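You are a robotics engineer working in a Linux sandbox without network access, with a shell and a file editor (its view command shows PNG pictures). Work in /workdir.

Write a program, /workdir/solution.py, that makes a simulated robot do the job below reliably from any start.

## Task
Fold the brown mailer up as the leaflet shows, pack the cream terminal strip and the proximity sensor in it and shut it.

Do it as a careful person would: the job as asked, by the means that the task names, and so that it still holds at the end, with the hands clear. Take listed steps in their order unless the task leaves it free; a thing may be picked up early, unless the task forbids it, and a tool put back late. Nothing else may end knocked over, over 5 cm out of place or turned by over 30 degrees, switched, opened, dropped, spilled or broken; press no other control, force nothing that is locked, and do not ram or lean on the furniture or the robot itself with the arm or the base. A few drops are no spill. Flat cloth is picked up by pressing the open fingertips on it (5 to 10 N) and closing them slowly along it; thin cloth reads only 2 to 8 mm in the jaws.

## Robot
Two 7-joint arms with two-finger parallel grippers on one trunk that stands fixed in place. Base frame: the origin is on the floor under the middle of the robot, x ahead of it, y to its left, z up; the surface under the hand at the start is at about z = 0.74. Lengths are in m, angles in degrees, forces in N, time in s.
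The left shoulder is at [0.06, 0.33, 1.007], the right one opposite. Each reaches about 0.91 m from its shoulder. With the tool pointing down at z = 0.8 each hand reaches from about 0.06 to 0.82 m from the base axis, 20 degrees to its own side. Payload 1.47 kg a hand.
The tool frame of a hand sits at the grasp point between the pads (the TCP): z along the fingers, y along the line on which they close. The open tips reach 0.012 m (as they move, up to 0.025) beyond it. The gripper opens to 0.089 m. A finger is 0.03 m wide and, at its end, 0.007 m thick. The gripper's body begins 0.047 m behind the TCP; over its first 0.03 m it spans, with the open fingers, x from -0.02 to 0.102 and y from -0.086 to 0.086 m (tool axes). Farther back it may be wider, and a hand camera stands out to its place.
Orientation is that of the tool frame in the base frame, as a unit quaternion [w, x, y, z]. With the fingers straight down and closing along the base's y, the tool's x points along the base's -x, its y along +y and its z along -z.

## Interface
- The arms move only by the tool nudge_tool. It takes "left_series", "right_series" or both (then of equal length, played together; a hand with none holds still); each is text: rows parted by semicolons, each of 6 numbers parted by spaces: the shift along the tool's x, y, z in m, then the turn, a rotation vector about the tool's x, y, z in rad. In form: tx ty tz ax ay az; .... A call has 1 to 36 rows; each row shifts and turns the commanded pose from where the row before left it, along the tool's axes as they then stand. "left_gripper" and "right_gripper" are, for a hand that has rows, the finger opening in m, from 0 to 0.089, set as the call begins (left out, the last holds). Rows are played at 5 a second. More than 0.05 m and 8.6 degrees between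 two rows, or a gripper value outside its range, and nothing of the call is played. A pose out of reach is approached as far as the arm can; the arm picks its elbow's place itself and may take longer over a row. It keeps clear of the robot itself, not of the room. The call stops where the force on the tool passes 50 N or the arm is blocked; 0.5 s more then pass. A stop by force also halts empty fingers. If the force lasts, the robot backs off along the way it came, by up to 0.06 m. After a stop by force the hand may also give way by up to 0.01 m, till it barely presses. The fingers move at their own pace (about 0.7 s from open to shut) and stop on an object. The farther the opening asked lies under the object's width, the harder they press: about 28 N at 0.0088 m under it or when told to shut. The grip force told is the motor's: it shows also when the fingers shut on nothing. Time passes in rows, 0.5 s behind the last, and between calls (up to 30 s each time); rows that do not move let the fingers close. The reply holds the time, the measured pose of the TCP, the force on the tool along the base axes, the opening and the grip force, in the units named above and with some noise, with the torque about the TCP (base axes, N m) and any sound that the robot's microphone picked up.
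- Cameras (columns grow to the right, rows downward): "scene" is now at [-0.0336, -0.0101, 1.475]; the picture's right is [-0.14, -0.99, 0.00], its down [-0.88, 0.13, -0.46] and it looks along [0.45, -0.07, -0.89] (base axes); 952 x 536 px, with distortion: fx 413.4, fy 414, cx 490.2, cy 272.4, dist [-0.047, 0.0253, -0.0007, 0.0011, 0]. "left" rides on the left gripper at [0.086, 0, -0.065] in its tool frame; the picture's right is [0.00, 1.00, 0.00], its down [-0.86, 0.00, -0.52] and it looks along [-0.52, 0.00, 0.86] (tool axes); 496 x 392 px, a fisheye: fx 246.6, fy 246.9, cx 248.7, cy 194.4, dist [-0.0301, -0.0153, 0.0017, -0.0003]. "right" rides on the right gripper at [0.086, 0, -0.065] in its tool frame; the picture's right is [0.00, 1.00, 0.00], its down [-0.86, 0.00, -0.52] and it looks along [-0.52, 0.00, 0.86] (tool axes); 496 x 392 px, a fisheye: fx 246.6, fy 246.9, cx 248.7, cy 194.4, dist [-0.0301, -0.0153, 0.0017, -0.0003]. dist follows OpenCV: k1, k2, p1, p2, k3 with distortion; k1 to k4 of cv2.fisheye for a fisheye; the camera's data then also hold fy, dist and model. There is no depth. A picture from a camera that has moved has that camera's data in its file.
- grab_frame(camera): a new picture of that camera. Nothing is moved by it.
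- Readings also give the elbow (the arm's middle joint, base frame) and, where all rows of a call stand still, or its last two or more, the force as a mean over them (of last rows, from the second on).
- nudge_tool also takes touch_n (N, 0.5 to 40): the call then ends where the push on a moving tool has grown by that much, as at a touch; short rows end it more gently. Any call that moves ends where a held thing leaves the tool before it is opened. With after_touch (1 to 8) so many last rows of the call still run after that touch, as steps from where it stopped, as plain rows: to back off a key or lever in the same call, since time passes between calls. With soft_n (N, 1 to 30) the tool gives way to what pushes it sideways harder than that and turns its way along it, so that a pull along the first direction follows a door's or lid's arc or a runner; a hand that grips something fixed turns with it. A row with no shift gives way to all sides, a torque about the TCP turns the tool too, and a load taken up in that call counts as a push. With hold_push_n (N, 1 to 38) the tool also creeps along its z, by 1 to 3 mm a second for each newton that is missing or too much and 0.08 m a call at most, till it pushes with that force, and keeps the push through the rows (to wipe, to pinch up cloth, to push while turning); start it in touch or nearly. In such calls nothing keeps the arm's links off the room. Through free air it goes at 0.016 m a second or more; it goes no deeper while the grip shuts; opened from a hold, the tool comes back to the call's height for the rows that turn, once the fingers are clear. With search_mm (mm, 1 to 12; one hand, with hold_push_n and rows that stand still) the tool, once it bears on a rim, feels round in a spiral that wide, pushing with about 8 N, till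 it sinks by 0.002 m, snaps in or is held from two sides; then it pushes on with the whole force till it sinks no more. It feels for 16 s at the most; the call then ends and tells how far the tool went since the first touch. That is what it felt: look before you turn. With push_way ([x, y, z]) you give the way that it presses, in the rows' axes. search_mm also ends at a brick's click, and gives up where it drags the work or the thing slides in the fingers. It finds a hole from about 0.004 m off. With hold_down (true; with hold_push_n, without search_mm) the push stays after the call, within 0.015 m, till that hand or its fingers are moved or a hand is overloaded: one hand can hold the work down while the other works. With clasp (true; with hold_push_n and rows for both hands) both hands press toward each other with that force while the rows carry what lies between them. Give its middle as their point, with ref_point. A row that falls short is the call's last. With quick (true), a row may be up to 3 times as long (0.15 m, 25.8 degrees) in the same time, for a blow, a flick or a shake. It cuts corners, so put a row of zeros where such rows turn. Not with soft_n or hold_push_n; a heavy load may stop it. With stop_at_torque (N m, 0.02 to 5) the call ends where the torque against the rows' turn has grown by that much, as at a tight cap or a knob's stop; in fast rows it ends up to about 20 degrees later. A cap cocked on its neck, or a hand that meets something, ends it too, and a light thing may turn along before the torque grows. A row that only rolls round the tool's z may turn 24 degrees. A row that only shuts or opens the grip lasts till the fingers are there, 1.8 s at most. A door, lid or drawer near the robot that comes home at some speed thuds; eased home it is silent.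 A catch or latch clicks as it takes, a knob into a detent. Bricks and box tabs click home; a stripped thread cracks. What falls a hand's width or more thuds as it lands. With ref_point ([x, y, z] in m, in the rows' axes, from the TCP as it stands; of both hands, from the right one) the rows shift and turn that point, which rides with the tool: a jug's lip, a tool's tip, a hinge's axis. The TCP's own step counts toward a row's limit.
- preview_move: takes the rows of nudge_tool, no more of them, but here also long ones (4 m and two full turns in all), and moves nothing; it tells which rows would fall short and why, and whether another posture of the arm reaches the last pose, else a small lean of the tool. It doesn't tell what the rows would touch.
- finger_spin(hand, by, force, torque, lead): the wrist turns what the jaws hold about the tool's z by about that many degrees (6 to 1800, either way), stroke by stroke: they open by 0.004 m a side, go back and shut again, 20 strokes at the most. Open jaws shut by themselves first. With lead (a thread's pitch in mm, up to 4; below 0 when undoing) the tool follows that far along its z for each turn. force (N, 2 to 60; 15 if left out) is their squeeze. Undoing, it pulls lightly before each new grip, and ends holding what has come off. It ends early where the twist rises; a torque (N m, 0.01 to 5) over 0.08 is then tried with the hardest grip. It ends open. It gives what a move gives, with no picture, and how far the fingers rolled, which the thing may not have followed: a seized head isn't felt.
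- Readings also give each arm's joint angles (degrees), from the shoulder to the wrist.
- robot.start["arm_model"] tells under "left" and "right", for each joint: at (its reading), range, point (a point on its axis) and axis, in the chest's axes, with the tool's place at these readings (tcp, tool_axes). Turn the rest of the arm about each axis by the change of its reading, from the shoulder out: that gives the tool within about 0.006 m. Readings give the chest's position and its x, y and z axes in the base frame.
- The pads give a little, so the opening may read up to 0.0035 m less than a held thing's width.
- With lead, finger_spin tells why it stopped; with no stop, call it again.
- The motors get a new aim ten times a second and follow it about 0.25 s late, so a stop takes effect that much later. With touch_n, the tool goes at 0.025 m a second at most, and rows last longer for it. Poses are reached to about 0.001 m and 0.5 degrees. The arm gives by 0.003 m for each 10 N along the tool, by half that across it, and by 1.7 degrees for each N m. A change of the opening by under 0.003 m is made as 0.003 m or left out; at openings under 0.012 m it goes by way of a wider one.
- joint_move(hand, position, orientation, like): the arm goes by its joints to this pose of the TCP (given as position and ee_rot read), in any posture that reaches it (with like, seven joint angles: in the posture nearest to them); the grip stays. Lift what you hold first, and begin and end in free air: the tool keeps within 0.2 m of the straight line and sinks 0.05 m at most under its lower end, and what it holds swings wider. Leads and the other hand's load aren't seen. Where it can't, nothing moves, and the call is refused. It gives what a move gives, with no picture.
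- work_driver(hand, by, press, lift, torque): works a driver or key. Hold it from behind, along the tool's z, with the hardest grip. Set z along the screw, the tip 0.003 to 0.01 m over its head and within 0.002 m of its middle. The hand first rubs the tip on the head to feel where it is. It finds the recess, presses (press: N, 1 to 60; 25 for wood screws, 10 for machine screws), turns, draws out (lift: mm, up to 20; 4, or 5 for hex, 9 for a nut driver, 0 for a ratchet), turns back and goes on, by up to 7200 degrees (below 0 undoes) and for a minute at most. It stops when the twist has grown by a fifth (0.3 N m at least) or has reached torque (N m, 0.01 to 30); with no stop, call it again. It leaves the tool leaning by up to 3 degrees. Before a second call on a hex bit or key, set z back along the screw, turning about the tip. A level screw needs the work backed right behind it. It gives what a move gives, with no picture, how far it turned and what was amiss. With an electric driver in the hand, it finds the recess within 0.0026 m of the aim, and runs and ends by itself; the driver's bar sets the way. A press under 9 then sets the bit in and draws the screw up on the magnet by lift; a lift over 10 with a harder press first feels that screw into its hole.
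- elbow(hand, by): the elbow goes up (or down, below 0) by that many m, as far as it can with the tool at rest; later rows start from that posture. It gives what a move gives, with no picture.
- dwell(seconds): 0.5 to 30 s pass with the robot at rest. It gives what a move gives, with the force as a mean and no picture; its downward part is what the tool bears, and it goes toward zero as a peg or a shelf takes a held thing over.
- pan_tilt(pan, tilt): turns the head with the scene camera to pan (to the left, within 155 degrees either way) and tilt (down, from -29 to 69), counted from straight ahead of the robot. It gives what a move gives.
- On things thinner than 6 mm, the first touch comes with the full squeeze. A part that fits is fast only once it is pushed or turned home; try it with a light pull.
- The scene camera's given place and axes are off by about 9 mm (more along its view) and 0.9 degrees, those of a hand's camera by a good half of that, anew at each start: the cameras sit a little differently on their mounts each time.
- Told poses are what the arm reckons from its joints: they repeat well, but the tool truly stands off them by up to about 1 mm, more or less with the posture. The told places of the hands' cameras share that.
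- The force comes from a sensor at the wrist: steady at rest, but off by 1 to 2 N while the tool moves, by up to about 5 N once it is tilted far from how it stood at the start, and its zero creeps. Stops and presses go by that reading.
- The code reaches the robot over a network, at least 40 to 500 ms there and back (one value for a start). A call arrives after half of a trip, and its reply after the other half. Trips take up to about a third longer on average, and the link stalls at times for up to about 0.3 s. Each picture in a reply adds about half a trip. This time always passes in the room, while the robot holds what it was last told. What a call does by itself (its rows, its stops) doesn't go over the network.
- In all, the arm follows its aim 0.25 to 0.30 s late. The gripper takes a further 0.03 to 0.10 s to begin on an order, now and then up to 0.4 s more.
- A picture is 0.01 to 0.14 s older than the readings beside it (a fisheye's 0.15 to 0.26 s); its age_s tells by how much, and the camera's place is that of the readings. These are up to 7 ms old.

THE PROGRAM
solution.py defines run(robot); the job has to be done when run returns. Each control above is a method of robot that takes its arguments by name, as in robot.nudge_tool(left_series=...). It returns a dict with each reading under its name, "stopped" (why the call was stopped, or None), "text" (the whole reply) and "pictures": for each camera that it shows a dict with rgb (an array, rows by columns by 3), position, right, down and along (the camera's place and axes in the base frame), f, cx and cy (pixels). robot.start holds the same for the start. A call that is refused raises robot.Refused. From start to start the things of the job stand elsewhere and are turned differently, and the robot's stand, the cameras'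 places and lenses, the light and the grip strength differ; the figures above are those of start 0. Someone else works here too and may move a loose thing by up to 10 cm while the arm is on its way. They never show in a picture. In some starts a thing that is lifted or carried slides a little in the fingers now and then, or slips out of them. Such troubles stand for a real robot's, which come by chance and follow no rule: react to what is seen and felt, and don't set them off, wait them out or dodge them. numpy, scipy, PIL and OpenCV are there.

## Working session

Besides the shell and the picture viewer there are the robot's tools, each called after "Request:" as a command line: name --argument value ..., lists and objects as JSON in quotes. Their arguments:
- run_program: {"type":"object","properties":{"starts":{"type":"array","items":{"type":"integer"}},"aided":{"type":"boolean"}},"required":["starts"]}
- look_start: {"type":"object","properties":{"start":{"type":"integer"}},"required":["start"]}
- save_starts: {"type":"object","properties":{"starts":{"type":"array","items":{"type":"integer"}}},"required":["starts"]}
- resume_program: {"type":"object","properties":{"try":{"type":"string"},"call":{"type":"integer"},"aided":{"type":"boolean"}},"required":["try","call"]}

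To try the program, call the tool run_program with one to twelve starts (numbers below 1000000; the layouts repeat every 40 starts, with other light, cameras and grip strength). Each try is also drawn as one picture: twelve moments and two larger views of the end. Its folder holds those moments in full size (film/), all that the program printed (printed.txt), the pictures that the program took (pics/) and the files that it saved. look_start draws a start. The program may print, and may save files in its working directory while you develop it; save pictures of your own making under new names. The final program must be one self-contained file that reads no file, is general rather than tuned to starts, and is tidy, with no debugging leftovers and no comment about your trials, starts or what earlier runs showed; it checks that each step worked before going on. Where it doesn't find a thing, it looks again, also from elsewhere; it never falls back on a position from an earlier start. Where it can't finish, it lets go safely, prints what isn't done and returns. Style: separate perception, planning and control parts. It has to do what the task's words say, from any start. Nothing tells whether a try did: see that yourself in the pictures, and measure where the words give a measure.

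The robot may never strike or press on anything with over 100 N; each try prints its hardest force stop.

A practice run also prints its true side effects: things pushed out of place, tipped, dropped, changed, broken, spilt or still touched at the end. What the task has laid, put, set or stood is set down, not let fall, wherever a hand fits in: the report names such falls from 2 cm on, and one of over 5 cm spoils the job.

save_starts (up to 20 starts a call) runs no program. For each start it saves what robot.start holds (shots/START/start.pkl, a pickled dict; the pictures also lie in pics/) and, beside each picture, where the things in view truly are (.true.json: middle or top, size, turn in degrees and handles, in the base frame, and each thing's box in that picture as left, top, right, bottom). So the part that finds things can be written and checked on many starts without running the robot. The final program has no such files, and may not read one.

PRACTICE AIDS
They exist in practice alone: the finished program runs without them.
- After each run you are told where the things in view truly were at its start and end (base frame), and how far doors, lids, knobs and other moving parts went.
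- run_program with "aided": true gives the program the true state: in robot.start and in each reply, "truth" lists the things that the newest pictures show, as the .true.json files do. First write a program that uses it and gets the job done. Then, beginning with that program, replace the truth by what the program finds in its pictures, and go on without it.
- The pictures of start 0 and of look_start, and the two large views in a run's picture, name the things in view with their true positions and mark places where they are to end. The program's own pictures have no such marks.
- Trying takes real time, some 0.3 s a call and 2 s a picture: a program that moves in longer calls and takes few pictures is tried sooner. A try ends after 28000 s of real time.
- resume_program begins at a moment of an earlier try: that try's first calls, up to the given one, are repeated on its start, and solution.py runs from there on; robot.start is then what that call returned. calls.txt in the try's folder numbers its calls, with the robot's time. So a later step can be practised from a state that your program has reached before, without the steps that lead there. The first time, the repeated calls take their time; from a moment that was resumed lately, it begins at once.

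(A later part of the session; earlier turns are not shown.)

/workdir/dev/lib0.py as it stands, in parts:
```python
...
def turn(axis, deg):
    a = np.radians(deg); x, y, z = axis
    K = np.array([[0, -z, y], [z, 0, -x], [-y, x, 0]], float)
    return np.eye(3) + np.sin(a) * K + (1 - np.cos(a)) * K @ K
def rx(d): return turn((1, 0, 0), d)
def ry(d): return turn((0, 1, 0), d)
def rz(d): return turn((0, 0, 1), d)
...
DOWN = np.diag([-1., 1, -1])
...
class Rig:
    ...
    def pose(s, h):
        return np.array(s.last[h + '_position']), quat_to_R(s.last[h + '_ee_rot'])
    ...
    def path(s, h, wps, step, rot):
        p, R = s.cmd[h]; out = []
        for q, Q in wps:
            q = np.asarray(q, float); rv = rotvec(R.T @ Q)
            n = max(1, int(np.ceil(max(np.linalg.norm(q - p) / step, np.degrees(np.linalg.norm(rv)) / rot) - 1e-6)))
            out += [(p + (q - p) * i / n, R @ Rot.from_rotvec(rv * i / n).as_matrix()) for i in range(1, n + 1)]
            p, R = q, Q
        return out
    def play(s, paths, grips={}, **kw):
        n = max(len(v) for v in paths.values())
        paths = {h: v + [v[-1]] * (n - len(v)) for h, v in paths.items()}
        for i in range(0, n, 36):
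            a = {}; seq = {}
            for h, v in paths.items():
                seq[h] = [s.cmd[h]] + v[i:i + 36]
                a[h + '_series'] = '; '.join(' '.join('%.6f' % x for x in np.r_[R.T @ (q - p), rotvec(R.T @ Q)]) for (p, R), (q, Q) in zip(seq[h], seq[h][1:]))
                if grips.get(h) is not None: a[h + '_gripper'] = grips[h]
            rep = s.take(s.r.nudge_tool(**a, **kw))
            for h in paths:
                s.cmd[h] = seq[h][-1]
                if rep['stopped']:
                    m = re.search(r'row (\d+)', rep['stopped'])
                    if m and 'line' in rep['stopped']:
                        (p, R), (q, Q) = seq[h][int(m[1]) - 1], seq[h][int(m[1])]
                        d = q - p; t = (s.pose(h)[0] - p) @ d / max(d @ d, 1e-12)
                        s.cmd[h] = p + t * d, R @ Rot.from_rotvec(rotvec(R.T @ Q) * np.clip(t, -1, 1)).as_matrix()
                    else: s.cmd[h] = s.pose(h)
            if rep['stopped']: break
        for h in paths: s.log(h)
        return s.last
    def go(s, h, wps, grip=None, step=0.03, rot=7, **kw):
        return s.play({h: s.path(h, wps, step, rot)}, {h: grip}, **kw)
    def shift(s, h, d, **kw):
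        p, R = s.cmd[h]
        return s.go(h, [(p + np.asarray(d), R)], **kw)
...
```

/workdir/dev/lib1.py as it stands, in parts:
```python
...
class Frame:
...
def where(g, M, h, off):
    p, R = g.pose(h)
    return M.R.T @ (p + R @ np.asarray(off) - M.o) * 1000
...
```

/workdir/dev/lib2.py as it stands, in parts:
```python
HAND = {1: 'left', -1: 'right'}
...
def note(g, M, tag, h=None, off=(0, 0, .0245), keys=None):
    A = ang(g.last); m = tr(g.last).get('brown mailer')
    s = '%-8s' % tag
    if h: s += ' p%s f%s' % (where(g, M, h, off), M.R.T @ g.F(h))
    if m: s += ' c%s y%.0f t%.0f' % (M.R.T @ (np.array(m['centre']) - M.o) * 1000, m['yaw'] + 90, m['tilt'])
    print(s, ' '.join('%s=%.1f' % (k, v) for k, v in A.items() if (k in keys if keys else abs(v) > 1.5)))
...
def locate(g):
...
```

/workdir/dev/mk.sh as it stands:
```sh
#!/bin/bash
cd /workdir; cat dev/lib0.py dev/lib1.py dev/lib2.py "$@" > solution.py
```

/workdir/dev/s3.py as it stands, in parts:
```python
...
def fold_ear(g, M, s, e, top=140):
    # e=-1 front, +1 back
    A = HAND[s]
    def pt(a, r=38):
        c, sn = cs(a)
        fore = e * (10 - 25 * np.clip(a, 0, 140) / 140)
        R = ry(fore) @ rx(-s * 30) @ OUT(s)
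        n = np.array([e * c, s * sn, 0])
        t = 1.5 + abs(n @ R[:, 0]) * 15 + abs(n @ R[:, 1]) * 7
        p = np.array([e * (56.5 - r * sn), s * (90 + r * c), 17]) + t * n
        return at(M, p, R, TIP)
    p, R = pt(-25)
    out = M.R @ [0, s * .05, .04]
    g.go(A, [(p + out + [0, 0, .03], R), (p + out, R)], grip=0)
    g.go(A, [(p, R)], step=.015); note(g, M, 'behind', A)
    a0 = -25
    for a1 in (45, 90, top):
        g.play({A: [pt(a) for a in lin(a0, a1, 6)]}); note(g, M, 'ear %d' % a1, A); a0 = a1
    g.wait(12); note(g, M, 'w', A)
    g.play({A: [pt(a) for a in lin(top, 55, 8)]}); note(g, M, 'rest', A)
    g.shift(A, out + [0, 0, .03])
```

Request:
resume_program --try "runs/022_start6" --call 72 --aided true

```text
start 6: the program ran to its end; ended at 380 s after 45 calls; force stops 2, the hardest at 71 N; side effects: spares box front is still touched; spares box flap is still touched; picture: runs/025_start6/film.png
truly, at the start (base frame, m): brown mailer middle [0.385, -0.051, 0.741], turned -93.0 degrees; cream terminal strip middle [0.385, 0.306, 0.748], turned -76.0 degrees; brown mailer inside top [0.389, -0.051, 0.743], turned -93.0 degrees; proximity sensor middle [0.378, -0.373, 0.752], turned -107.0 degrees; brown mailer left wall top middle [0.392, 0.109, 0.741], turned to 0.0 degrees (shut 90.0, open 0.0); brown mailer left outer wall middle [0.391, 0.074, 0.741], turned to -0.0 degrees (shut 90.0, open 0.0); brown mailer left inner wall middle [0.394, 0.143, 0.741], turned to 0.0 degrees (shut 90.0, open 0.0); brown mailer left front ear middle [0.304, 0.068, 0.741], turned to -0.0 degrees (shut 90.0, open 0.0); brown mailer left back ear middle [0.477, 0.06, 0.741], turned to 0.0 degrees (shut 90.0, open 0.0); brown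 mailer right inner wall middle [0.376, -0.245, 0.741], turned to 0.0 degrees (shut 90.0, open 0.0); brown mailer right wall top middle [0.378, -0.211, 0.741], turned to 0.0 degrees (shut 90.0, open 0.0); brown mailer right outer wall middle [0.379, -0.176, 0.741], turned to -0.0 degrees (shut 90.0, open 0.0); brown mailer right back ear middle [0.466, -0.17, 0.741], turned to 0.0 degrees (shut 90.0, open 0.0); brown mailer right front ear middle [0.293, -0.162, 0.741], turned to -0.0 degrees (shut 90.0, open 0.0); brown mailer front wall middle [0.297, -0.047, 0.741], turned to 0.0 degrees (shut 90.0, open 0.0); brown mailer back wall middle [0.473, -0.055, 0.741], turned to -0.0 degrees (shut 90.0, open 0.0)
truly, at the end (base frame, m): brown mailer middle [0.387, -0.031, 0.744], turned -92.0 degrees; cream terminal strip middle [0.385, 0.306, 0.748], turned -76.0 degrees; brown mailer inside top [0.391, -0.031, 0.746], turned -92.0 degrees; proximity sensor middle [0.378, -0.373, 0.752], turned -107.0 degrees; brown mailer front wall middle [0.331, -0.028, 0.777], turned to 88.5 degrees (shut 90.0, open 0.0); brown mailer right lid wing middle [0.395, -0.134, 0.854], turned to 0.9 degrees (shut 90.0, open 0.0); brown mailer left front ear middle [0.334, 0.086, 0.773], turned to -1.1 degrees (shut 90.0, open 0.0); brown mailer lid middle [0.398, -0.029, 0.851], turned to -12.0 degrees (shut 90.0, open 0.0); brown mailer back wall middle [0.429, -0.031, 0.771], turned to 119.6 degrees (shut 90.0, open 0.0); brown mailer left lid wing middle [0.401, 0.076, 0.85], turned to 0.1 degrees (shut 90.0, open 0.0); brown mailer right back ear middle [0.426, -0.146, 0.772], turned to 0.4 degrees (shut 90.0, open 0.0); brown mailer left outer wall middle [0.391, 0.094, 0.743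], turned to 1.2 degrees (shut 90.0, open 0.0); brown mailer right front ear middle [0.353, -0.121, 0.777], turned to 85.6 degrees (shut 90.0, open 0.0); brown mailer right inner wall middle [0.381, -0.225, 0.746], turned to 0.8 degrees (shut 90.0, open 0.0); brown mailer right wall top middle [0.383, -0.191, 0.745], turned to 1.1 degrees (shut 90.0, open 0.0); brown mailer left back ear middle [0.433, 0.083, 0.768], turned to -1.4 degrees (shut 90.0, open 0.0)
truly, parts that move: brown mailer left wall top turns from 90 (shut) to 0 (open) degrees: 0 at the start, 0 to 0 on the way, 0 at the end; brown mailer left outer wall turns from 90 (shut) to 0 (open) degrees: -0 at the start, -0 to 1.7 on the way, 1.2 at the end; brown mailer left inner wall turns from 90 (shut) to 0 (open) degrees: 0 at the start, 0 to 0 on the way, -0 at the end; brown mailer left front ear turns from 90 (shut) to 0 (open) degrees: -0 at the start, -6.4 to -0 on the way, -1.1 at the end; brown mailer left back ear turns from 90 (shut) to 0 (open) degrees: 0 at the start, -6.7 to 0.1 on the way, -1.4 at the end; brown mailer right inner wall turns from 90 (shut) to 0 (open) degrees: 0 at the start, 0 to 0.8 on the way, 0.8 at the end; brown mailer right wall top turns from 90 (shut) to 0 (open) degrees: 0 at the start, 0 to 5.2 on the way, 1.1 at the end; brown mailer right outer wall turns from 90 (shut) to 0 (open) degrees: -0 at the start, -6.7 to 0.2 on the way, -5.1 at the end
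[50.4  0.6 54.2] f[1.7 0.2 1.1] c[ 0.  -0.4  1. ] y-4 t0 F=82.8 B=104.0 lid=1.9
top      p[21.   0.8 39.9] f[ 5.3 -0.6  3.6] c[-1.  -0.5  1. ] y-3 t0 F=82.8 B=137.5 lbe=-2.5 rbe=-3.3 lid=1.7
w        p[19.8  0.7 39.1] f[ 3.5 -0.2  3.2] c[-1.  -0.5  1. ] y-3 t0 F=82.8 B=139.1 lbe=-6.7 rbe=-6.7 lid=1.7
rest     p[84.7  0.  80.1] f[ 0.3  0.2 -0.9] c[-1.  -0.5  2. ] y-3 t0 F=82.8 B=80.9
locate [383.1 -52.7] -3.3 4 F=82.7 B=80.7
pinch    p[-59.2  26.8  32.6] f[ 0.2 -0.1  0.3] c[ 1.9 -0.2  2. ] y-3 t0 F=82.6 B=79.6
hold     p[-55.2  25.7  32.5] f[-0.7  0.8  5.3] c[ 1.9 -0.2  2. ] y-3 t0 F=89.9 B=78.6
   ! right hand out of reach, approached as far as the arm can: row 5 (row 5: the arm would meet the robot's body; short by 0.03 m and 0.0 degrees)
behind   p[ -89.8 -119.    38. ] f[-0.4 -1.   0.4] c[ 1.9 -0.2  2. ] y-3 t0 F=89.9 B=77.2
ear 45   p[ -45.3 -128.5   38.2] f[-2.  -0.9 -0.5] c[2.9 0.9 2. ] y-3 t0 F=89.8 B=76.9 rfe=29.8
ear 90   p[ -22.9 -105.2   37.4] f[-0.6 -1.7 -0.3] c[ 1.9 -0.2  2. ] y-3 t0 F=89.8 B=76.7 rfe=88.5
ear 140  p[-26.2 -70.9  37.6] f[ 0.4 -1.2 -0.4] c[ 1.9 -0.2  2. ] y-3 t0 F=89.8 B=76.5 rfe=143.6
w        p[-26.3 -70.9  37.6] f[ 0.1 -1.2 -0.2] c[ 1.9 -0.2  2. ] y-3 t0 F=89.8 B=76.5 rfe=143.6
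rest     p[ -39.  -125.4   37.8] f[-0.3 -0.5  0. ] c[ 1.9 -0.2  2. ] y-3 t0 F=89.9 B=76.5 rfe=85.6
behind   p[  86.3 -123.7   41.7] f[ 3.2 -9.3  9.8] c[0.8 1.8 2. ] y-3 t0 F=90.3 B=72.2 rfe=85.6 rbe=-1.7
ear 45   p[  41.3 -132.2   39. ] f[ 5.4 -5.8  4.1] c[-0.1 -0.3  2. ] y-4 t0 F=90.2 B=112.5 rfe=85.6 rbe=8.6 ro=-2.0 lid=-4.2
ear 90   p[  25.8 -116.3   42.9] f[  9.  -21.8  13. ] c[-2.2  1.6  4. ] y-4 t2 F=91.1 B=127.7 rfe=85.6 rbe=11.0 lo=1.7 ro=-6.7 rt=5.2 lid=-25.8
   ! stopped in row 9 (right hand): the force on the tool passed its limit at 54 N (the readings are from after the stop); the commanded pose is now the measured one
ear 140  p[ 32.2 -99.   46.9] f[-0.3 -4.   6.6] c[-1.1 16.7  4. ] y-3 t1 F=89.5 B=125.1 rfe=85.6 rbe=9.8 ro=-5.4 rt=3.8 lid=-20.7 rw=4.4
w        p[ 32.6 -99.1  46.6] f[ 1.2 -4.3  5.6] c[-1.1 16.7  4. ] y-3 t1 F=89.5 B=125.1 rfe=85.6 rbe=8.9 ro=-4.8 rt=3.4 lid=-20.8 rw=3.9
   ! stopped in row 3 (right hand): the force on the tool passed its limit at 71 N (the readings are from after the stop); the commanded pose is now the measured one
rest     p[ 34.2 -91.3  45.9] f[ 0.5 -3.9  8.5] c[ 0.5 23.8  4. ] y-2 t1 F=89.9 B=126.8 rfe=85.6 rbe=8.9 ro=-5.1 rt=3.7 lid=-23.7
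locate [387.4 -30.8] -1.6 4 F=88.5 B=119.6 rfe=85.6 lid=-12.0
```

```bash
cd /workdir; python3 - <<'E'
s=open('dev/lib0.py').read()
s=s.replace("""                if rep['stopped']:
                    m =""","""                if h + ' hand out of reach' in rep['text']: s.cmd[h] = s.pose(h)
                if rep['stopped']:
                    m =""")
open('dev/lib0.py','w').write(s)
E
grep -n "grab" runs/025_start6/calls.txt | tail; cat >> dev/s3.py <<'E'

def carry(g, M, s, o, yaw):
    A = HAND[s]; p, R = g.cmd[A]
    N = Frame.__new__(Frame); N.o = np.r_[o, 0.74]; N.R = rz(yaw)
    T = N.R @ M.R.T; up = np.array([0, 0, .003])
    q = N.o + T @ (p - M.o)
    g.go(A, [(p + up, R), (q + up, T @ R), (q, T @ R)], step=0.01, rot=3); note(g, N, 'carried', A)
    return N
E
cat > dev/e.py <<'E'

def run(robot):
    g = Rig(robot); g.quiet = True
    M = locate(g)
    s = 1; A, B = HAND[s], HAND[-s]
    g.shift(A, [0, 0, 0.001])
    carry(g, M, s, (0.47, -0.04), 0)
    M = locate(g)
    fold_ear(g, M, -s, -1, 148)
    fold_ear(g, M, -s, 1, 148)
    locate(g)
E
sed -i 's/g.play({A: \[pt(a) for a in lin(a0, a1, 6)\]})/g.play({A: [pt(a) for a in lin(a0, a1, 6)]}, touch_n=12)/; s/g.go(A, \[(p, R)\], step=.015)/g.go(A, [(p, R)], step=.015, touch_n=6)/' dev/s3.py
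dev/mk.sh dev/s1.py dev/s2.py dev/s3.py dev/e.py
```

```text
22:22 50.8 s grab_frame
23:23 51.1 s grab_frame
55:55 197.1 s grab_frame
56:56 197.4 s grab_frame
72:72 230.3 s grab_frame
73:73 230.6 s grab_frame
85:85 269.2 s grab_frame
95:95 314.1 s grab_frame
100:100 321.9 s grab_frame
117:117 380.0 s grab_frame
```

Request:
resume_program --try "runs/025_start6" --call 100 --aided true

```text
start 6: the program crashed; ended at 364 s after 16 calls; force stops 0; side effects: spares box front is still touched; spares box right dust is still touched; picture: runs/026_start6/film.png
truly, at the start (base frame, m): brown mailer middle [0.385, -0.051, 0.741], turned -93.0 degrees; cream terminal strip middle [0.385, 0.306, 0.748], turned -76.0 degrees; brown mailer inside top [0.389, -0.051, 0.743], turned -93.0 degrees; proximity sensor middle [0.378, -0.373, 0.752], turned -107.0 degrees; brown mailer left wall top middle [0.392, 0.109, 0.741], turned to 0.0 degrees (shut 90.0, open 0.0); brown mailer left outer wall middle [0.391, 0.074, 0.741], turned to -0.0 degrees (shut 90.0, open 0.0); brown mailer left inner wall middle [0.394, 0.143, 0.741], turned to 0.0 degrees (shut 90.0, open 0.0); brown mailer left front ear middle [0.304, 0.068, 0.741], turned to -0.0 degrees (shut 90.0, open 0.0); brown mailer left back ear middle [0.477, 0.06, 0.741], turned to 0.0 degrees (shut 90.0, open 0.0); brown mailer right inner wall middle [0.376, -0.245, 0.741], turned to 0.0 degrees (shut 90.0, open 0.0); brown mailer right wall top middle [0.378, -0.211, 0.741], turned to 0.0 degrees (shut 90.0, open 0.0); brown mailer right outer wall middle [0.379, -0.176, 0.741], turned to -0.0 degrees (shut 90.0, open 0.0); brown mailer right back ear middle [0.466, -0.17, 0.741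], turned to 0.0 degrees (shut 90.0, open 0.0); brown mailer right front ear middle [0.293, -0.162, 0.741], turned to -0.0 degrees (shut 90.0, open 0.0); brown mailer front wall middle [0.297, -0.047, 0.741], turned to 0.0 degrees (shut 90.0, open 0.0); brown mailer back wall middle [0.473, -0.055, 0.741], turned to -0.0 degrees (shut 90.0, open 0.0)
truly, at the end (base frame, m): brown mailer middle [0.469, -0.039, 0.742], turned -90.0 degrees; cream terminal strip middle [0.385, 0.306, 0.748], turned -76.0 degrees; brown mailer inside top [0.473, -0.039, 0.743], turned -90.0 degrees; proximity sensor middle [0.378, -0.373, 0.752], turned -107.0 degrees; brown mailer right back ear middle [0.533, -0.153, 0.771], turned to 0.6 degrees (shut 90.0, open 0.0); brown mailer front wall middle [0.412, -0.039, 0.773], turned to 90.1 degrees (shut 90.0, open 0.0); brown mailer right lid wing middle [0.554, -0.144, 0.856], turned to 0.8 degrees (shut 90.0, open 0.0); brown mailer left front ear middle [0.412, 0.076, 0.772], turned to -1.1 degrees (shut 90.0, open 0.0); brown mailer right outer wall middle [0.469, -0.164, 0.742], turned to 0.5 degrees (shut 90.0, open 0.0); brown mailer right wall top middle [0.469, -0.198, 0.742], turned to 0.5 degrees (shut 90.0, open 0.0); brown mailer right inner wall middle [0.469, -0.233, 0.743], turned to -0.0 degrees (shut 90.0, open 0.0); brown mailer left outer wall middle [0.469, 0.086, 0.742], turned to 0.1 degrees (shut 90.0, open 0.0); brown mailer back wall middle [0.533, -0.038, 0.772], turned to 75.7 degrees (shut 90.0, open 0.0); brown mailer right front ear middle [0.438, -0.129, 0.772], turned to 88.1 degrees (shut 90.0, open 0.0); brown mailer left back ear middle [0.533, 0.076, 0.771], turned to -1.2 degrees (shut 90.0, open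 0.0); brown mailer left wall top middle [0.469, 0.121, 0.742], turned to 0.0 degrees (shut 90.0, open 0.0)
truly, parts that move: brown mailer left wall top turns from 90 (shut) to 0 (open) degrees: 0 at the start, 0 to 0 on the way, 0 at the end; brown mailer left outer wall turns from 90 (shut) to 0 (open) degrees: -0 at the start, -0 to 0.3 on the way, 0.1 at the end; brown mailer left inner wall turns from 90 (shut) to 0 (open) degrees: 0 at the start, 0 to 0 on the way, -0 at the end; brown mailer left front ear turns from 90 (shut) to 0 (open) degrees: -0 at the start, -6.4 to -0 on the way, -1.1 at the end; brown mailer left back ear turns from 90 (shut) to 0 (open) degrees: 0 at the start, -6.7 to 0.1 on the way, -1.2 at the end; brown mailer right inner wall turns from 90 (shut) to 0 (open) degrees: 0 at the start, 0 to 0 on the way, -0 at the end; brown mailer right wall top turns from 90 (shut) to 0 (open) degrees: 0 at the start, 0 to 0.6 on the way, 0.5 at the end; brown mailer right outer wall turns from 90 (shut) to 0 (open) degrees: -0 at the start, -0.1 to 0.5 on the way, 0.5 at the end
locate [384.6 -53. ] -3.3 5 F=89.9 B=78.5
carried  p[-57.3  26.8  32.6] f[0.1 0.2 0. ] c[-1.  1.  2.] y0 t0 F=89.9 B=77.8
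locate [469.2 -39.2] 0.0 5 F=89.9 B=77.8
behind   p[ -85.9 -117.3   17.2] f[-0.5 -0.6  0.1] c[ 0.8 -0.8  2. ] y0 t0 F=89.8 B=77.1
ear 45   p[ -40.6 -127.5   17.5] f[-1.9 -1.1 -0.2] c[1.8 0.2 2. ] y1 t0 F=89.6 B=76.7 rfe=37.1
ear 90   p[ -18.2 -104.3   17.3] f[-0.7 -1.8 -0.4] c[0.8 0.2 2. ] y0 t0 F=89.8 B=76.4 rfe=90.4
ear 148  p[-26.3 -64.2  17.2] f[ 0.2 -1.1 -0.3] c[-0.2 -0.8  2. ] y0 t0 F=89.9 B=76.2 rfe=148.3
w        p[-26.  -64.4  17.4] f[ 0.6 -1.  -0.5] c[-0.2 -0.8  2. ] y0 t0 F=89.9 B=76.1 rfe=147.9
rest     p[ -35.  -125.2   18.1] f[-0.1 -0.3 -0.4] c[ 0.8 -0.8  2. ] y0 t0 F=89.8 B=75.8 rfe=88.1
behind   p[  87.5 -126.6   25.7] f[ 0.6 -0.5  1.7] c[-0.2  0.2  2. ] y0 t0 F=90.0 B=74.4 rfe=88.1
ear 45   p[  84.  -125.5   26.7] f[ 0.7 -1.4  3. ] c[-0.2  0.2  2. ] y0 t0 F=90.1 B=75.6 rfe=88.1
Traceback (most recent call last):
  File "solution.py", line 319, in run
    fold_ear(g, M, -s, 1, 148)
    ~~~~~~~~^^^^^^^^^^^^^^^^^^
  File "solution.py", line 298, in fold_ear
    g.play({A: [pt(a) for a in lin(a0, a1, 6)]}, touch_n=12); note(g, M, 'ear %d' % a1, A); a0 = a1
    ~~~~~~^^^^^^^^^^^^^^^^^^^^^^^^^^^^^^^^^^^^^^^^^^^^^^^^^^
  File "solution.py", line 104, in play
    rep = s.take(s.r.nudge_tool(**a, **kw))
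                 ~~~~~~~~~~~~~~^^^^^^^^^^^
Refused: row 1 steps farther than a row can; nothing moved
```

```bash
cd /workdir; cat > dev/geo.py <<'E'
import numpy as np, cv2
exec(open('/workdir/dev/lib0.py').read().split('class Kin')[0])
def _side(s):
    n = 'l' if s > 0 else 'r'
    m = lambda P: [(x, s * y) for x, y in P]
    return {
     n + 'fe': ('F', (0, s * 90), (s, 0), m([(-59.5, 90), (-59.5, 140), (-99, 140), (-113, 117), (-116, 90)])),
     n + 'be': ('B', (0, s * 90), (s, 0), m([(59.5, 90), (59.5, 140), (99, 140), (113, 117), (116, 90)])),
     n + 'o': ('base', (0, s * 93.3), (s, 0), m([(-56, 93.3), (56, 93.3), (56, 156.3), (-56, 156.3)])),
     n + 't': (n + 'o', (0, s * 156.3), (s, 0), m([(-54, 156.3), (54, 156.3), (54, 163.2), (-54, 163.2)])),
     n + 'i': (n + 't', (0, s * 163.2), (s, 0), m([(-52, 163.2), (52, 163.2), (49, 223), (-49, 223)])),
     n + 'w': ('lid', (0, s * 82), (s, 0), m([(123, 82), (220, 82), (202, 134), (158, 134)]))}
PAN = {'base': (None, None, None, [(-56.5, -93.3), (56.5, -93.3), (56.5, 93.3), (-56.5, 93.3)]),
       'F': ('base', (-56.5, 0), (0, 1), [(-56.5, -90), (-117.3, -90), (-117.3, 90), (-56.5, 90)]),
       'B': ('base', (56.5, 0), (0, -1), [(56.5, -90), (119.3, -90), (119.3, 90), (56.5, 90)]),
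       'lid': ('B', (119.3, 0), (0, -1), [(119.3, -82), (229, -82), (229, 82), (119.3, 82)]),
       'tuck': ('lid', (229, 0), (0, -1), [(229, -78), (275, -78), (286, -66), (286, 66), (275, 78), (229, 78)]),
       **_side(1), **_side(-1)}
def poses(A, base=None):
    T = {'base': base or (np.eye(3), np.zeros(3))}
    for k, (par, pv, ax, _) in PAN.items():
        if par:
            R, t = T[par]; Q = turn((*ax, 0), A.get(k, 0)); c = np.array([*pv, 1.5])
            T[k] = R @ Q, t + R @ (c - Q @ c)
    return T
def _box(x, y, z, st=3.):
    g = [np.linspace(a, b, int(abs(b - a) / st) + 2) for a, b in (x, y, z)]
    G = np.stack(np.meshgrid(*g, indexing='ij'), -1); m = np.ones(G.shape[:3], bool); m[1:-1, 1:-1, 1:-1] = False
    return G[m]
def _prism(poly, ax, w, st=3.):
    out = []
    for a, b in zip(poly, poly[1:] + poly[:1]):
        a, b = np.array(a, float), np.array(b, float)
        for u in np.linspace(0, 1, int(np.linalg.norm(b - a) / st) + 2):
            p = a + u * (b - a)
            for v in np.linspace(-w, w, int(2 * w / st) + 2): out.append((p[0], v, p[1]) if ax == 'y' else (v, p[0], p[1]))
    return np.array(out)
def _cyl(r, z0, z1):
    return np.array([(r * np.cos(a), r * np.sin(a), z) for a in np.linspace(0, 6.28, 48) for z in np.arange(z0, z1, 5.)])
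def tipl(o): return 24.5 + (np.sqrt(55**2 - (o / 2 - 9)**2) - np.sqrt(55**2 - 81))
_G = {}
def gripper(o):
    if o in _G: return _G[o]
    L = tipl(o); h = o / 2; u = o / 89.
    f = _prism([(h, L), (h + 4, L), (h + 7, L - 4), (h + 7, L - 10), (h + 12.5, L - 10), (h + 12.5, L - 40), (h, L - 40)], 'x', 15, 2.)
    el = (50 + 36 * np.sin(u * 1.5), -36 - 28 * u ** 1.5)
    k = _prism([(h + 2, L - 40), (h + 13, L - 40), (h + 24, L - 54 + 4 * u), el, (el[0], el[1] - 11), (45, -47 - 30 * u), (8 + 25 * u, -47)], 'x', 14)
    mir = np.array([1, -1, 1])
    _G[o] = {'f+': f, 'f-': f * mir, 'link': np.vstack([k, k * mir]),
        'body': np.vstack([_box((-25, 25), (-50, 50), (-47, -80), 4), _box((-33, 33), (-50, 50), (-80, -150), 5)]),
        'block': _box((-57, -32), (-19, 19), (-118, -77)),
        'cam': np.vstack([_prism([(70, -73), (88, -63), (95, -63), (109, -85), (89, -96)], 'y', 20), _prism([(35, -123), (80, -94), (74, -85), (35, -110)], 'y', 15)]),
        'wrist': np.vstack([_cyl(40, -192, -150), _cyl(46, -290, -192)])}
    return _G[o]
def pdist(P, poly):
    poly = np.array(poly, float); q = P[:, :2]; d = np.full(len(P), 1e9); ins = np.ones(len(P), bool)
    e = np.roll(poly, -1, 0) - poly; sg = np.sign((poly[:, 0] * e[:, 1] - poly[:, 1] * e[:, 0]).sum())
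    for a, v in zip(poly, e):
        w = q - a; t = np.clip(w @ v / (v @ v), 0, 1); d = np.minimum(d, np.linalg.norm(w - t[:, None] * v, axis=1))
        ins &= sg * (v[0] * w[:, 1] - v[1] * w[:, 0]) >= 0
    dz = abs(P[:, 2] - 1.5) - 1.5
    return np.where(ins, dz, np.hypot(d, np.maximum(dz, 0)))
def world(tcp, R, o): return {k: v @ R.T + tcp for k, v in gripper(o).items()}
def clear(tcp, R, o, A, n=4, base=None, other=None):
    T = poses(A, base); out = []
    for k, P in world(tcp, R, o).items():
        out.append((P[:, 2].min(), k, 'table', P[P[:, 2].argmin()]))
        for name, (Q, t) in T.items():
            d = pdist((P - t) @ Q, PAN[name][3]); i = d.argmin(); out.append((d[i], k, name, P[i]))
        if other is not None:
            from scipy.spatial import cKDTree
            d = cKDTree(np.vstack(list(world(*other).values()))).query(P)[0]; out.append((d.min(), k, 'other', P[d.argmin()]))
    out.sort(key=lambda v: v[0]); return out[:n]
def say(tag, c): print(tag, ' | '.join('%s-%s %.0f @%s' % (k, n, d, np.round(p).astype(int)) if i == 0 else '%s-%s %.0f' % (k, n, d) for i, (d, k, n, p) in enumerate(c)))
def OUT(s): return rz(-90 * s) @ DOWN
def cs(a): return np.cos(np.radians(a)), np.sin(np.radians(a))
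def tcp(p, R, off=(0, 0, 24.5)): return np.array(p, float) - R @ np.array(off, float)
def draw(name, scenes):
    rows = []
    for A, hands in scenes:
        ims = []
        for ex, ey in (((0, -1, 0), (-1, 0, 0)), ((0, -1, 0), (0, 0, -1)), ((1, 0, 0), (0, 0, -1))):
            im = np.full((400, 480, 3), 255, np.uint8); B = np.array([ex, ey]).T; c = np.array([240, 200 if ey[2] == 0 else 380])
            for h in hands:
                for k, P in world(*h).items():
                    q = (P @ B + c).astype(int); q = q[(q[:, 0] >= 0) & (q[:, 0] < 480) & (q[:, 1] >= 0) & (q[:, 1] < 400)]; im[q[:, 1], q[:, 0]] = (90, 90, 90) if k[0] != 'f' else (200, 0, 0)
            for k, (Q, t) in poses(A).items():
                P = np.c_[PAN[k][3], np.full(len(PAN[k][3]), 1.5)] @ Q.T + t
                cv2.polylines(im, [(P @ B + c).astype(np.int32)], True, (0, 100, 200), 1, cv2.LINE_AA)
            ims.append(im)
        rows.append(np.hstack(ims))
    cv2.imwrite(name, np.vstack(rows))
E
cat > /tmp/t.py <<'E'
import sys; sys.path.insert(0,'dev')
from geo import *
s=-1
for lean,f0,f1,r0,r1,yaw in ((30,10,-15,38,38,0),(36,0,-20,44,38,0),(36,5,-20,46,36,25)):
  print(lean,f0,f1,r0,r1,yaw)
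  for B in (74,):
    for a in (-25,0,30,60,90,120,148):
        c,sn=cs(a); u=np.clip(a,0,148)/148
        R=rz(s*yaw*u)@ry(f0+(f1-f0)*u)@rx(-s*lean)@OUT(s); r=r0+(r1-r0)*u
        n=np.array([c,s*sn,0]); t=1.5+abs(n@R[:,0])*15+abs(n@R[:,1])*7
        p=np.array([56.5+4-r*sn,s*(90+r*c),17])+t*n
        say('%d'%a,clear(tcp(p,R),R,0,dict(F=90,B=B,rfe=88,rbe=max(a,0)),4))
E
python3 /tmp/t.py
```

```text
30 10 -15 38 38 0
-25 block-rw -1 @[  93 -129  129] | body-rw 2 | f--table 9 | f+-table 10
0 f+-rbe -1 @[  66 -120   34] | block-rw -1 | f--rbe 4 | f--table 9
30 f+-rbe -1 @[  43 -131   39] | f--rbe 4 | f--ro 6 | f+-ro 7
60 f+-rbe -0 @[  23 -115   33] | f--rbe 3 | body-rw 6 | f+-ro 6
90 f+-rbe -0 @[ 18 -92  24] | f--rbe -0 | f+-ro 6 | f--ro 7
120 f--rbe 2 @[ 22 -71  25] | f+-rbe 4 | f+-ro 6 | f--ro 7
148 link-rfe -1 @[-29 -92  56] | f--rbe 4 | f+-base 6 | f+-rbe 7
36 0 -20 44 38 0
-25 block-rw 4 @[  95 -138  133] | f+-rbe 7 | f+-table 8 | f--table 8
0 f+-rbe -1 @[  62 -139   20] | f--rbe -1 | f+-table 8 | f--table 8
30 f+-rbe -1 @[  43 -125   30] | f--rbe 4 | f+-ro 5 | f--ro 5
60 f+-rbe 1 @[  27 -113   25] | f--rbe 3 | f+-ro 5 | f--ro 5
90 f+-rbe -0 @[ 16 -92  25] | f--rbe -0 | f+-ro 5 | f--ro 5
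120 f--rbe 2 @[ 21 -71  27] | f+-rbe 4 | f+-ro 4 | f+-base 5
148 link-rfe -1 @[-26 -91  52] | body-rfe 4 | f--rbe 4 | f+-base 4
36 5 -20 46 36 25
-25 block-rw 5 @[  95 -139  133] | f--table 8 | f+-table 8 | f+-rbe 11
0 f+-rbe -1 @[  63 -139   26] | f--rbe 2 | f--table 8 | f+-table 8
30 f+-rbe -1 @[  43 -126   31] | f--rbe 4 | f+-ro 5 | f--ro 5
60 f+-rbe 0 @[  21 -116   33] | f--rbe 4 | f+-ro 5 | f--ro 5
90 f+-rbe 1 @[ 18 -92  25] | f--rbe 2 | f+-ro 5 | f--ro 5
120 link-rfe -1 @[-39 -91  56] | f--rbe 1 | f+-rfe 2 | f+-rbe 2
148 body-F -1 @[-57 -87  62] | body-rfe -1 | link-rfe -1 | f--rbe 3
```

```bash
cd /workdir; ls; ls dev runs; cat dev/mk.sh; cat dev/lib0.py; grep -v "^MODEL" dev/lib1.py | cut -c1-220
```

```text
dev
pics
runs
shots
solution.py
start0
v
dev:
cam.py
e.py
geo.py
lib0.py
lib1.py
lib2.py
mk.sh
s1.py
s2.py
s3.py

runs:
003_start5
004_start6
005_start6
006_start6
007_start6
008_start6
009_start6
010_start6
011_start6
012_start6
013_start6
014_start6
015_start6
016_start6
017_start6
018_start6
019_start6
020_start6
021_start6
022_start6
023_start6
024_start6
025_start6
026_start6
#!/bin/bash
cd /workdir; cat dev/lib0.py dev/lib1.py dev/lib2.py "$@" > solution.py
import re, pickle
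import numpy as np, cv2
from scipy.spatial.transform import Rotation as Rot
np.set_printoptions(suppress=True, precision=1, linewidth=200)

def quat_to_R(q):
    return Rot.from_quat([q[1], q[2], q[3], q[0]]).as_matrix()
def R_to_quat(R):
    x, y, z, w = Rot.from_matrix(R).as_quat(); return [float(w), float(x), float(y), float(z)]
def unit(v):
    v = np.asarray(v, float); return v / np.linalg.norm(v)
def frame(z, x):
    z = unit(z); x = np.asarray(x, float); x = unit(x - z * (x @ z)); return np.column_stack([x, np.cross(z, x), z])
def turn(axis, deg):
    a = np.radians(deg); x, y, z = axis
    K = np.array([[0, -z, y], [z, 0, -x], [-y, x, 0]], float)
    return np.eye(3) + np.sin(a) * K + (1 - np.cos(a)) * K @ K
def rx(d): return turn((1, 0, 0), d)
def ry(d): return turn((0, 1, 0), d)
def rz(d): return turn((0, 0, 1), d)
def rotvec(R): return Rot.from_matrix(R).as_rotvec()
DOWN = np.diag([-1., 1, -1])

class Kin:
    REST = np.array([-30., 0, 0, 110, 0, 70, 0])
    def __init__(s, start, h):
        m = start['arm_model'][h]
        C = np.array(start['chest axes']).T; c = np.array(start['chest position'])
        s.at = np.array(m['at']); s.lim = np.array(m['range'])
        s.pt = np.array(m['point']) @ C.T + c
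        s.ax = np.array([unit(C @ a) for a in m['axis']])
        s.tcp = C @ m['tcp'] + c
        s.R0 = Rot.from_matrix(C @ np.array(m['tool_axes']).T).as_matrix()
    def fk(s, q):
        R = np.eye(3); t = np.zeros(3); P = []; A = []
        for i in range(7):
            P.append(R @ s.pt[i] + t); A.append(R @ s.ax[i])
            Ri = turn(s.ax[i], q[i] - s.at[i])
            t = t + R @ (s.pt[i] - Ri @ s.pt[i]); R = R @ Ri
        return R @ s.tcp + t, R @ s.R0, np.array(P), np.array(A)
    def ik(s, p, R, q0, rest=None, W=np.array([.3, 1, 1, .2, .6, .2, .02]), iters=80):
        q = np.array(q0, float)
        for k in range(iters):
            t, Q, P, A = s.fk(q)
            e = np.r_[p - t, 0.3 * rotvec(R @ Q.T)]
            J = np.vstack([np.cross(A, t - P).T, 0.3 * A.T])
            Ji = J.T @ np.linalg.inv(J @ J.T + 1e-5 * np.eye(6))
            d = Ji @ e
            if rest is not None and k < iters - 8:
                d += (np.eye(7) - Ji @ J) @ (0.5 * W * np.radians(rest - q))
            d = np.degrees(d); d *= min(1, 15 / max(1e-9, abs(d).max()))
            q = np.clip(q + d, s.lim[:, 0] + 2, s.lim[:, 1] - 2)
            if rest is None and np.linalg.norm(e) < 1e-5: break
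        t, Q, _, _ = s.fk(q)
        return q, np.linalg.norm(np.r_[p - t, 0.3 * rotvec(R @ Q.T)])
    def posture(s, p, R):
        best = None
        for j7 in (-110, 0, 110):
            q0 = s.REST.copy(); q0[6] = j7
            q, e = s.ik(p, R, q0, s.REST)
            c = 1e4 * e + np.abs(q - s.REST)[:6].sum() * 0.01 + max(0, abs(q[6]) - 140) * .1
            if best is None or c < best[0]: best = c, q, e
        return best[1]

KNOWN = re.compile(r'^(time_s|chest|head pan|(left|right)_(position|ee_rot|wrist|opening|finger|joint|elbow)|(left|right)_mean|(left|right)_still|stops so far|(left|right) joints allow)')
class Rig:
    def __init__(s, robot):
        s.r = robot; s.last = robot.start; s.quiet = False
        st = robot.start if 'arm_model' in robot.start else pickle.loads(MODEL)
        s.kin = {h: Kin(st, h) for h in ('left', 'right')}
        s.cmd = {h: s.pose(h) for h in ('left', 'right')}
    def pose(s, h):
        return np.array(s.last[h + '_position']), quat_to_R(s.last[h + '_ee_rot'])
    def F(s, h): return np.array(s.last[h + '_wrist_force'])
    def take(s, rep):
        s.last = rep
        for l in rep['text'].split('\n'):
            if not KNOWN.match(l) and 'as much as was asked' not in l: print('   !', l)
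        return rep
    def log(s, h):
        p, R = s.pose(h); c, C = s.cmd[h]
        if not s.quiet: print('  ', h[0], 'err', (p - c) * 1000, '%.1f' % np.degrees(np.linalg.norm(rotvec(R.T @ C))), 'F', s.F(h), 'q', np.round(s.last[h + '_joint angles']).astype(int), 'o %.1f' % (1000 * s.last[h + '_opening']))
    def jump(s, h, pose, like=None):
        q = s.kin[h].posture(*pose) if like is None else like
        s.take(s.r.joint_move(hand=h, position=[float(v) for v in pose[0]], orientation=R_to_quat(pose[1]), like=[float(v) for v in q]))
        s.cmd[h] = pose; s.log(h); return s.last
    def path(s, h, wps, step, rot):
        p, R = s.cmd[h]; out = []
        for q, Q in wps:
            q = np.asarray(q, float); rv = rotvec(R.T @ Q)
            n = max(1, int(np.ceil(max(np.linalg.norm(q - p) / step, np.degrees(np.linalg.norm(rv)) / rot) - 1e-6)))
            out += [(p + (q - p) * i / n, R @ Rot.from_rotvec(rv * i / n).as_matrix()) for i in range(1, n + 1)]
            p, R = q, Q
        return out
    def play(s, paths, grips={}, **kw):
        n = max(len(v) for v in paths.values())
        paths = {h: v + [v[-1]] * (n - len(v)) for h, v in paths.items()}
        for i in range(0, n, 36):
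            a = {}; seq = {}
            for h, v in paths.items():
                seq[h] = [s.cmd[h]] + v[i:i + 36]
                a[h + '_series'] = '; '.join(' '.join('%.6f' % x for x in np.r_[R.T @ (q - p), rotvec(R.T @ Q)]) for (p, R), (q, Q) in zip(seq[h], seq[h][1:]))
                if grips.get(h) is not None: a[h + '_gripper'] = grips[h]
            rep = s.take(s.r.nudge_tool(**a, **kw))
            for h in paths:
                s.cmd[h] = seq[h][-1]
                if h + ' hand out of reach' in rep['text']: s.cmd[h] = s.pose(h)
                if rep['stopped']:
                    m = re.search(r'row (\d+)', rep['stopped'])
                    if m and 'line' in rep['stopped']:
                        (p, R), (q, Q) = seq[h][int(m[1]) - 1], seq[h][int(m[1])]
                        d = q - p; t = (s.pose(h)[0] - p) @ d / max(d @ d, 1e-12)
                        s.cmd[h] = p + t * d, R @ Rot.from_rotvec(rotvec(R.T @ Q) * np.clip(t, -1, 1)).as_matrix()
                    else: s.cmd[h] = s.pose(h)
            if rep['stopped']: break
        for h in paths: s.log(h)
        return s.last
    def go(s, h, wps, grip=None, step=0.03, rot=7, **kw):
        return s.play({h: s.path(h, wps, step, rot)}, {h: grip}, **kw)
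    def shift(s, h, d, **kw):
        p, R = s.cmd[h]
        return s.go(h, [(p + np.asarray(d), R)], **kw)
    def grip(s, h, o): return s.play({h: [s.cmd[h]] * 2}, {h: o})
    def wait(s, t=0.5): return s.take(s.r.dwell(seconds=t))
    def snap(s, cam, name):
        rep = s.r.grab_frame(camera=cam)
        pic = rep['pictures'][cam]
        pickle.dump((pic, {k: v for k, v in rep.items() if k != 'pictures'}, {k: v for k, v in s.last.items() if k != 'pictures'}), open(name + '.pkl', 'wb'))
        cv2.imwrite(name + '.png', pic['rgb'][..., ::-1])
        return rep
SHORT = {'front wall':'F','back wall':'B','left front ear':'lfe','right front ear':'rfe','left back ear':'lbe','right back ear':'rbe','left outer wall':'lo','right outer wall':'ro','left wall top':'lt','right wall top':'
def tr(rep):
    return {t['name']: t for t in rep.get('truth', [])}
def show(rep, tag=''):
    T = tr(rep); m = T.get('brown mailer')
    print(tag, 't=%s' % rep.get('time_s'), (m['centre'], m['yaw'], m['tilt']) if m else None, ' '.join('%s=%.0f' % (v, T['brown mailer ' + k]['now']) for k, v in SHORT.items() if 'brown mailer ' + k in T))
class Frame:
    def __init__(s, rep):
        m = tr(rep)['brown mailer']
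        s.o = np.array([m['centre'][0], m['centre'][1], 0.74]); s.R = rz(m['yaw'] + 90)
    def P(s, x, y, z): return s.o + s.R @ np.array([x, y, z]) / 1000.
    def tip(s, p, R, L=0.024):
        R = s.R @ R
        return s.P(*p) - L * R[:, 2], R
RL = rz(-90) @ DOWN
RR = rz(90) @ DOWN
def tipof(g, M, h, L=0.024, cmd=False):
    p, R = g.cmd[h] if cmd else g.pose(h)
    return M.R.T @ (p + L * R[:, 2] - M.o) * 1000
def hold(g, M, h, x, y, R, f=0.005):
    g.go(h, [M.tip((x, y, 20), R)])
    g.go(h, [M.tip((x, y, -2), R)], step=0.003, touch_n=3)
    g.shift(h, [0, 0, -f])
def tiplen(o):
    # linkage: radius 55 mm
    return 0.0245 + (np.sqrt(0.055**2 - (o / 2 - 0.009)**2) - np.sqrt(0.055**2 - 0.009**2))
def at(M, p, R, off):
    R = M.R @ R
    return M.P(*p) - R @ np.asarray(off), R
def where(g, M, h, off):
    p, R = g.pose(h)
    return M.R.T @ (p + R @ np.asarray(off) - M.o) * 1000
def hold(g, M, h, x, y, R, f=15, z=3):
    g.go(h, [M.tip((x, y, z + 17), R)])
    g.go(h, [M.tip((x, y, z - 5), R)], step=0.003, touch_n=3)
    way = [float(v) for v in g.cmd[h][1].T @ [0, 0, -1]]
    g.play({h: [g.cmd[h]] * 6}, hold_push_n=f, push_way=way, hold_down=True)
    g.cmd[h] = g.pose(h)
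def hold(g, M, h, x, y, R, f=15, z=3, bias=(0, 0)):
    g.go(h, [M.tip((x, y, z + 17), R)])
    g.go(h, [M.tip((x, y, z - 5), R)], step=0.003, touch_n=3)
    way = [float(v) for v in g.cmd[h][1].T @ [0, 0, -1]]
    g.play({h: [g.cmd[h]] * 5}, hold_push_n=f, push_way=way, hold_down=True)
    want = M.R @ np.r_[bias, 0]
    for i in range(3):
        d = (g.F(h) - want) * [1, 1, 0]
        if np.linalg.norm(d) < 2: break
        p, R = g.cmd[h]
        g.play({h: [(p + d / 4000, R)] * 4}, hold_push_n=f, push_way=way, hold_down=True)
    g.cmd[h] = g.pose(h)
```

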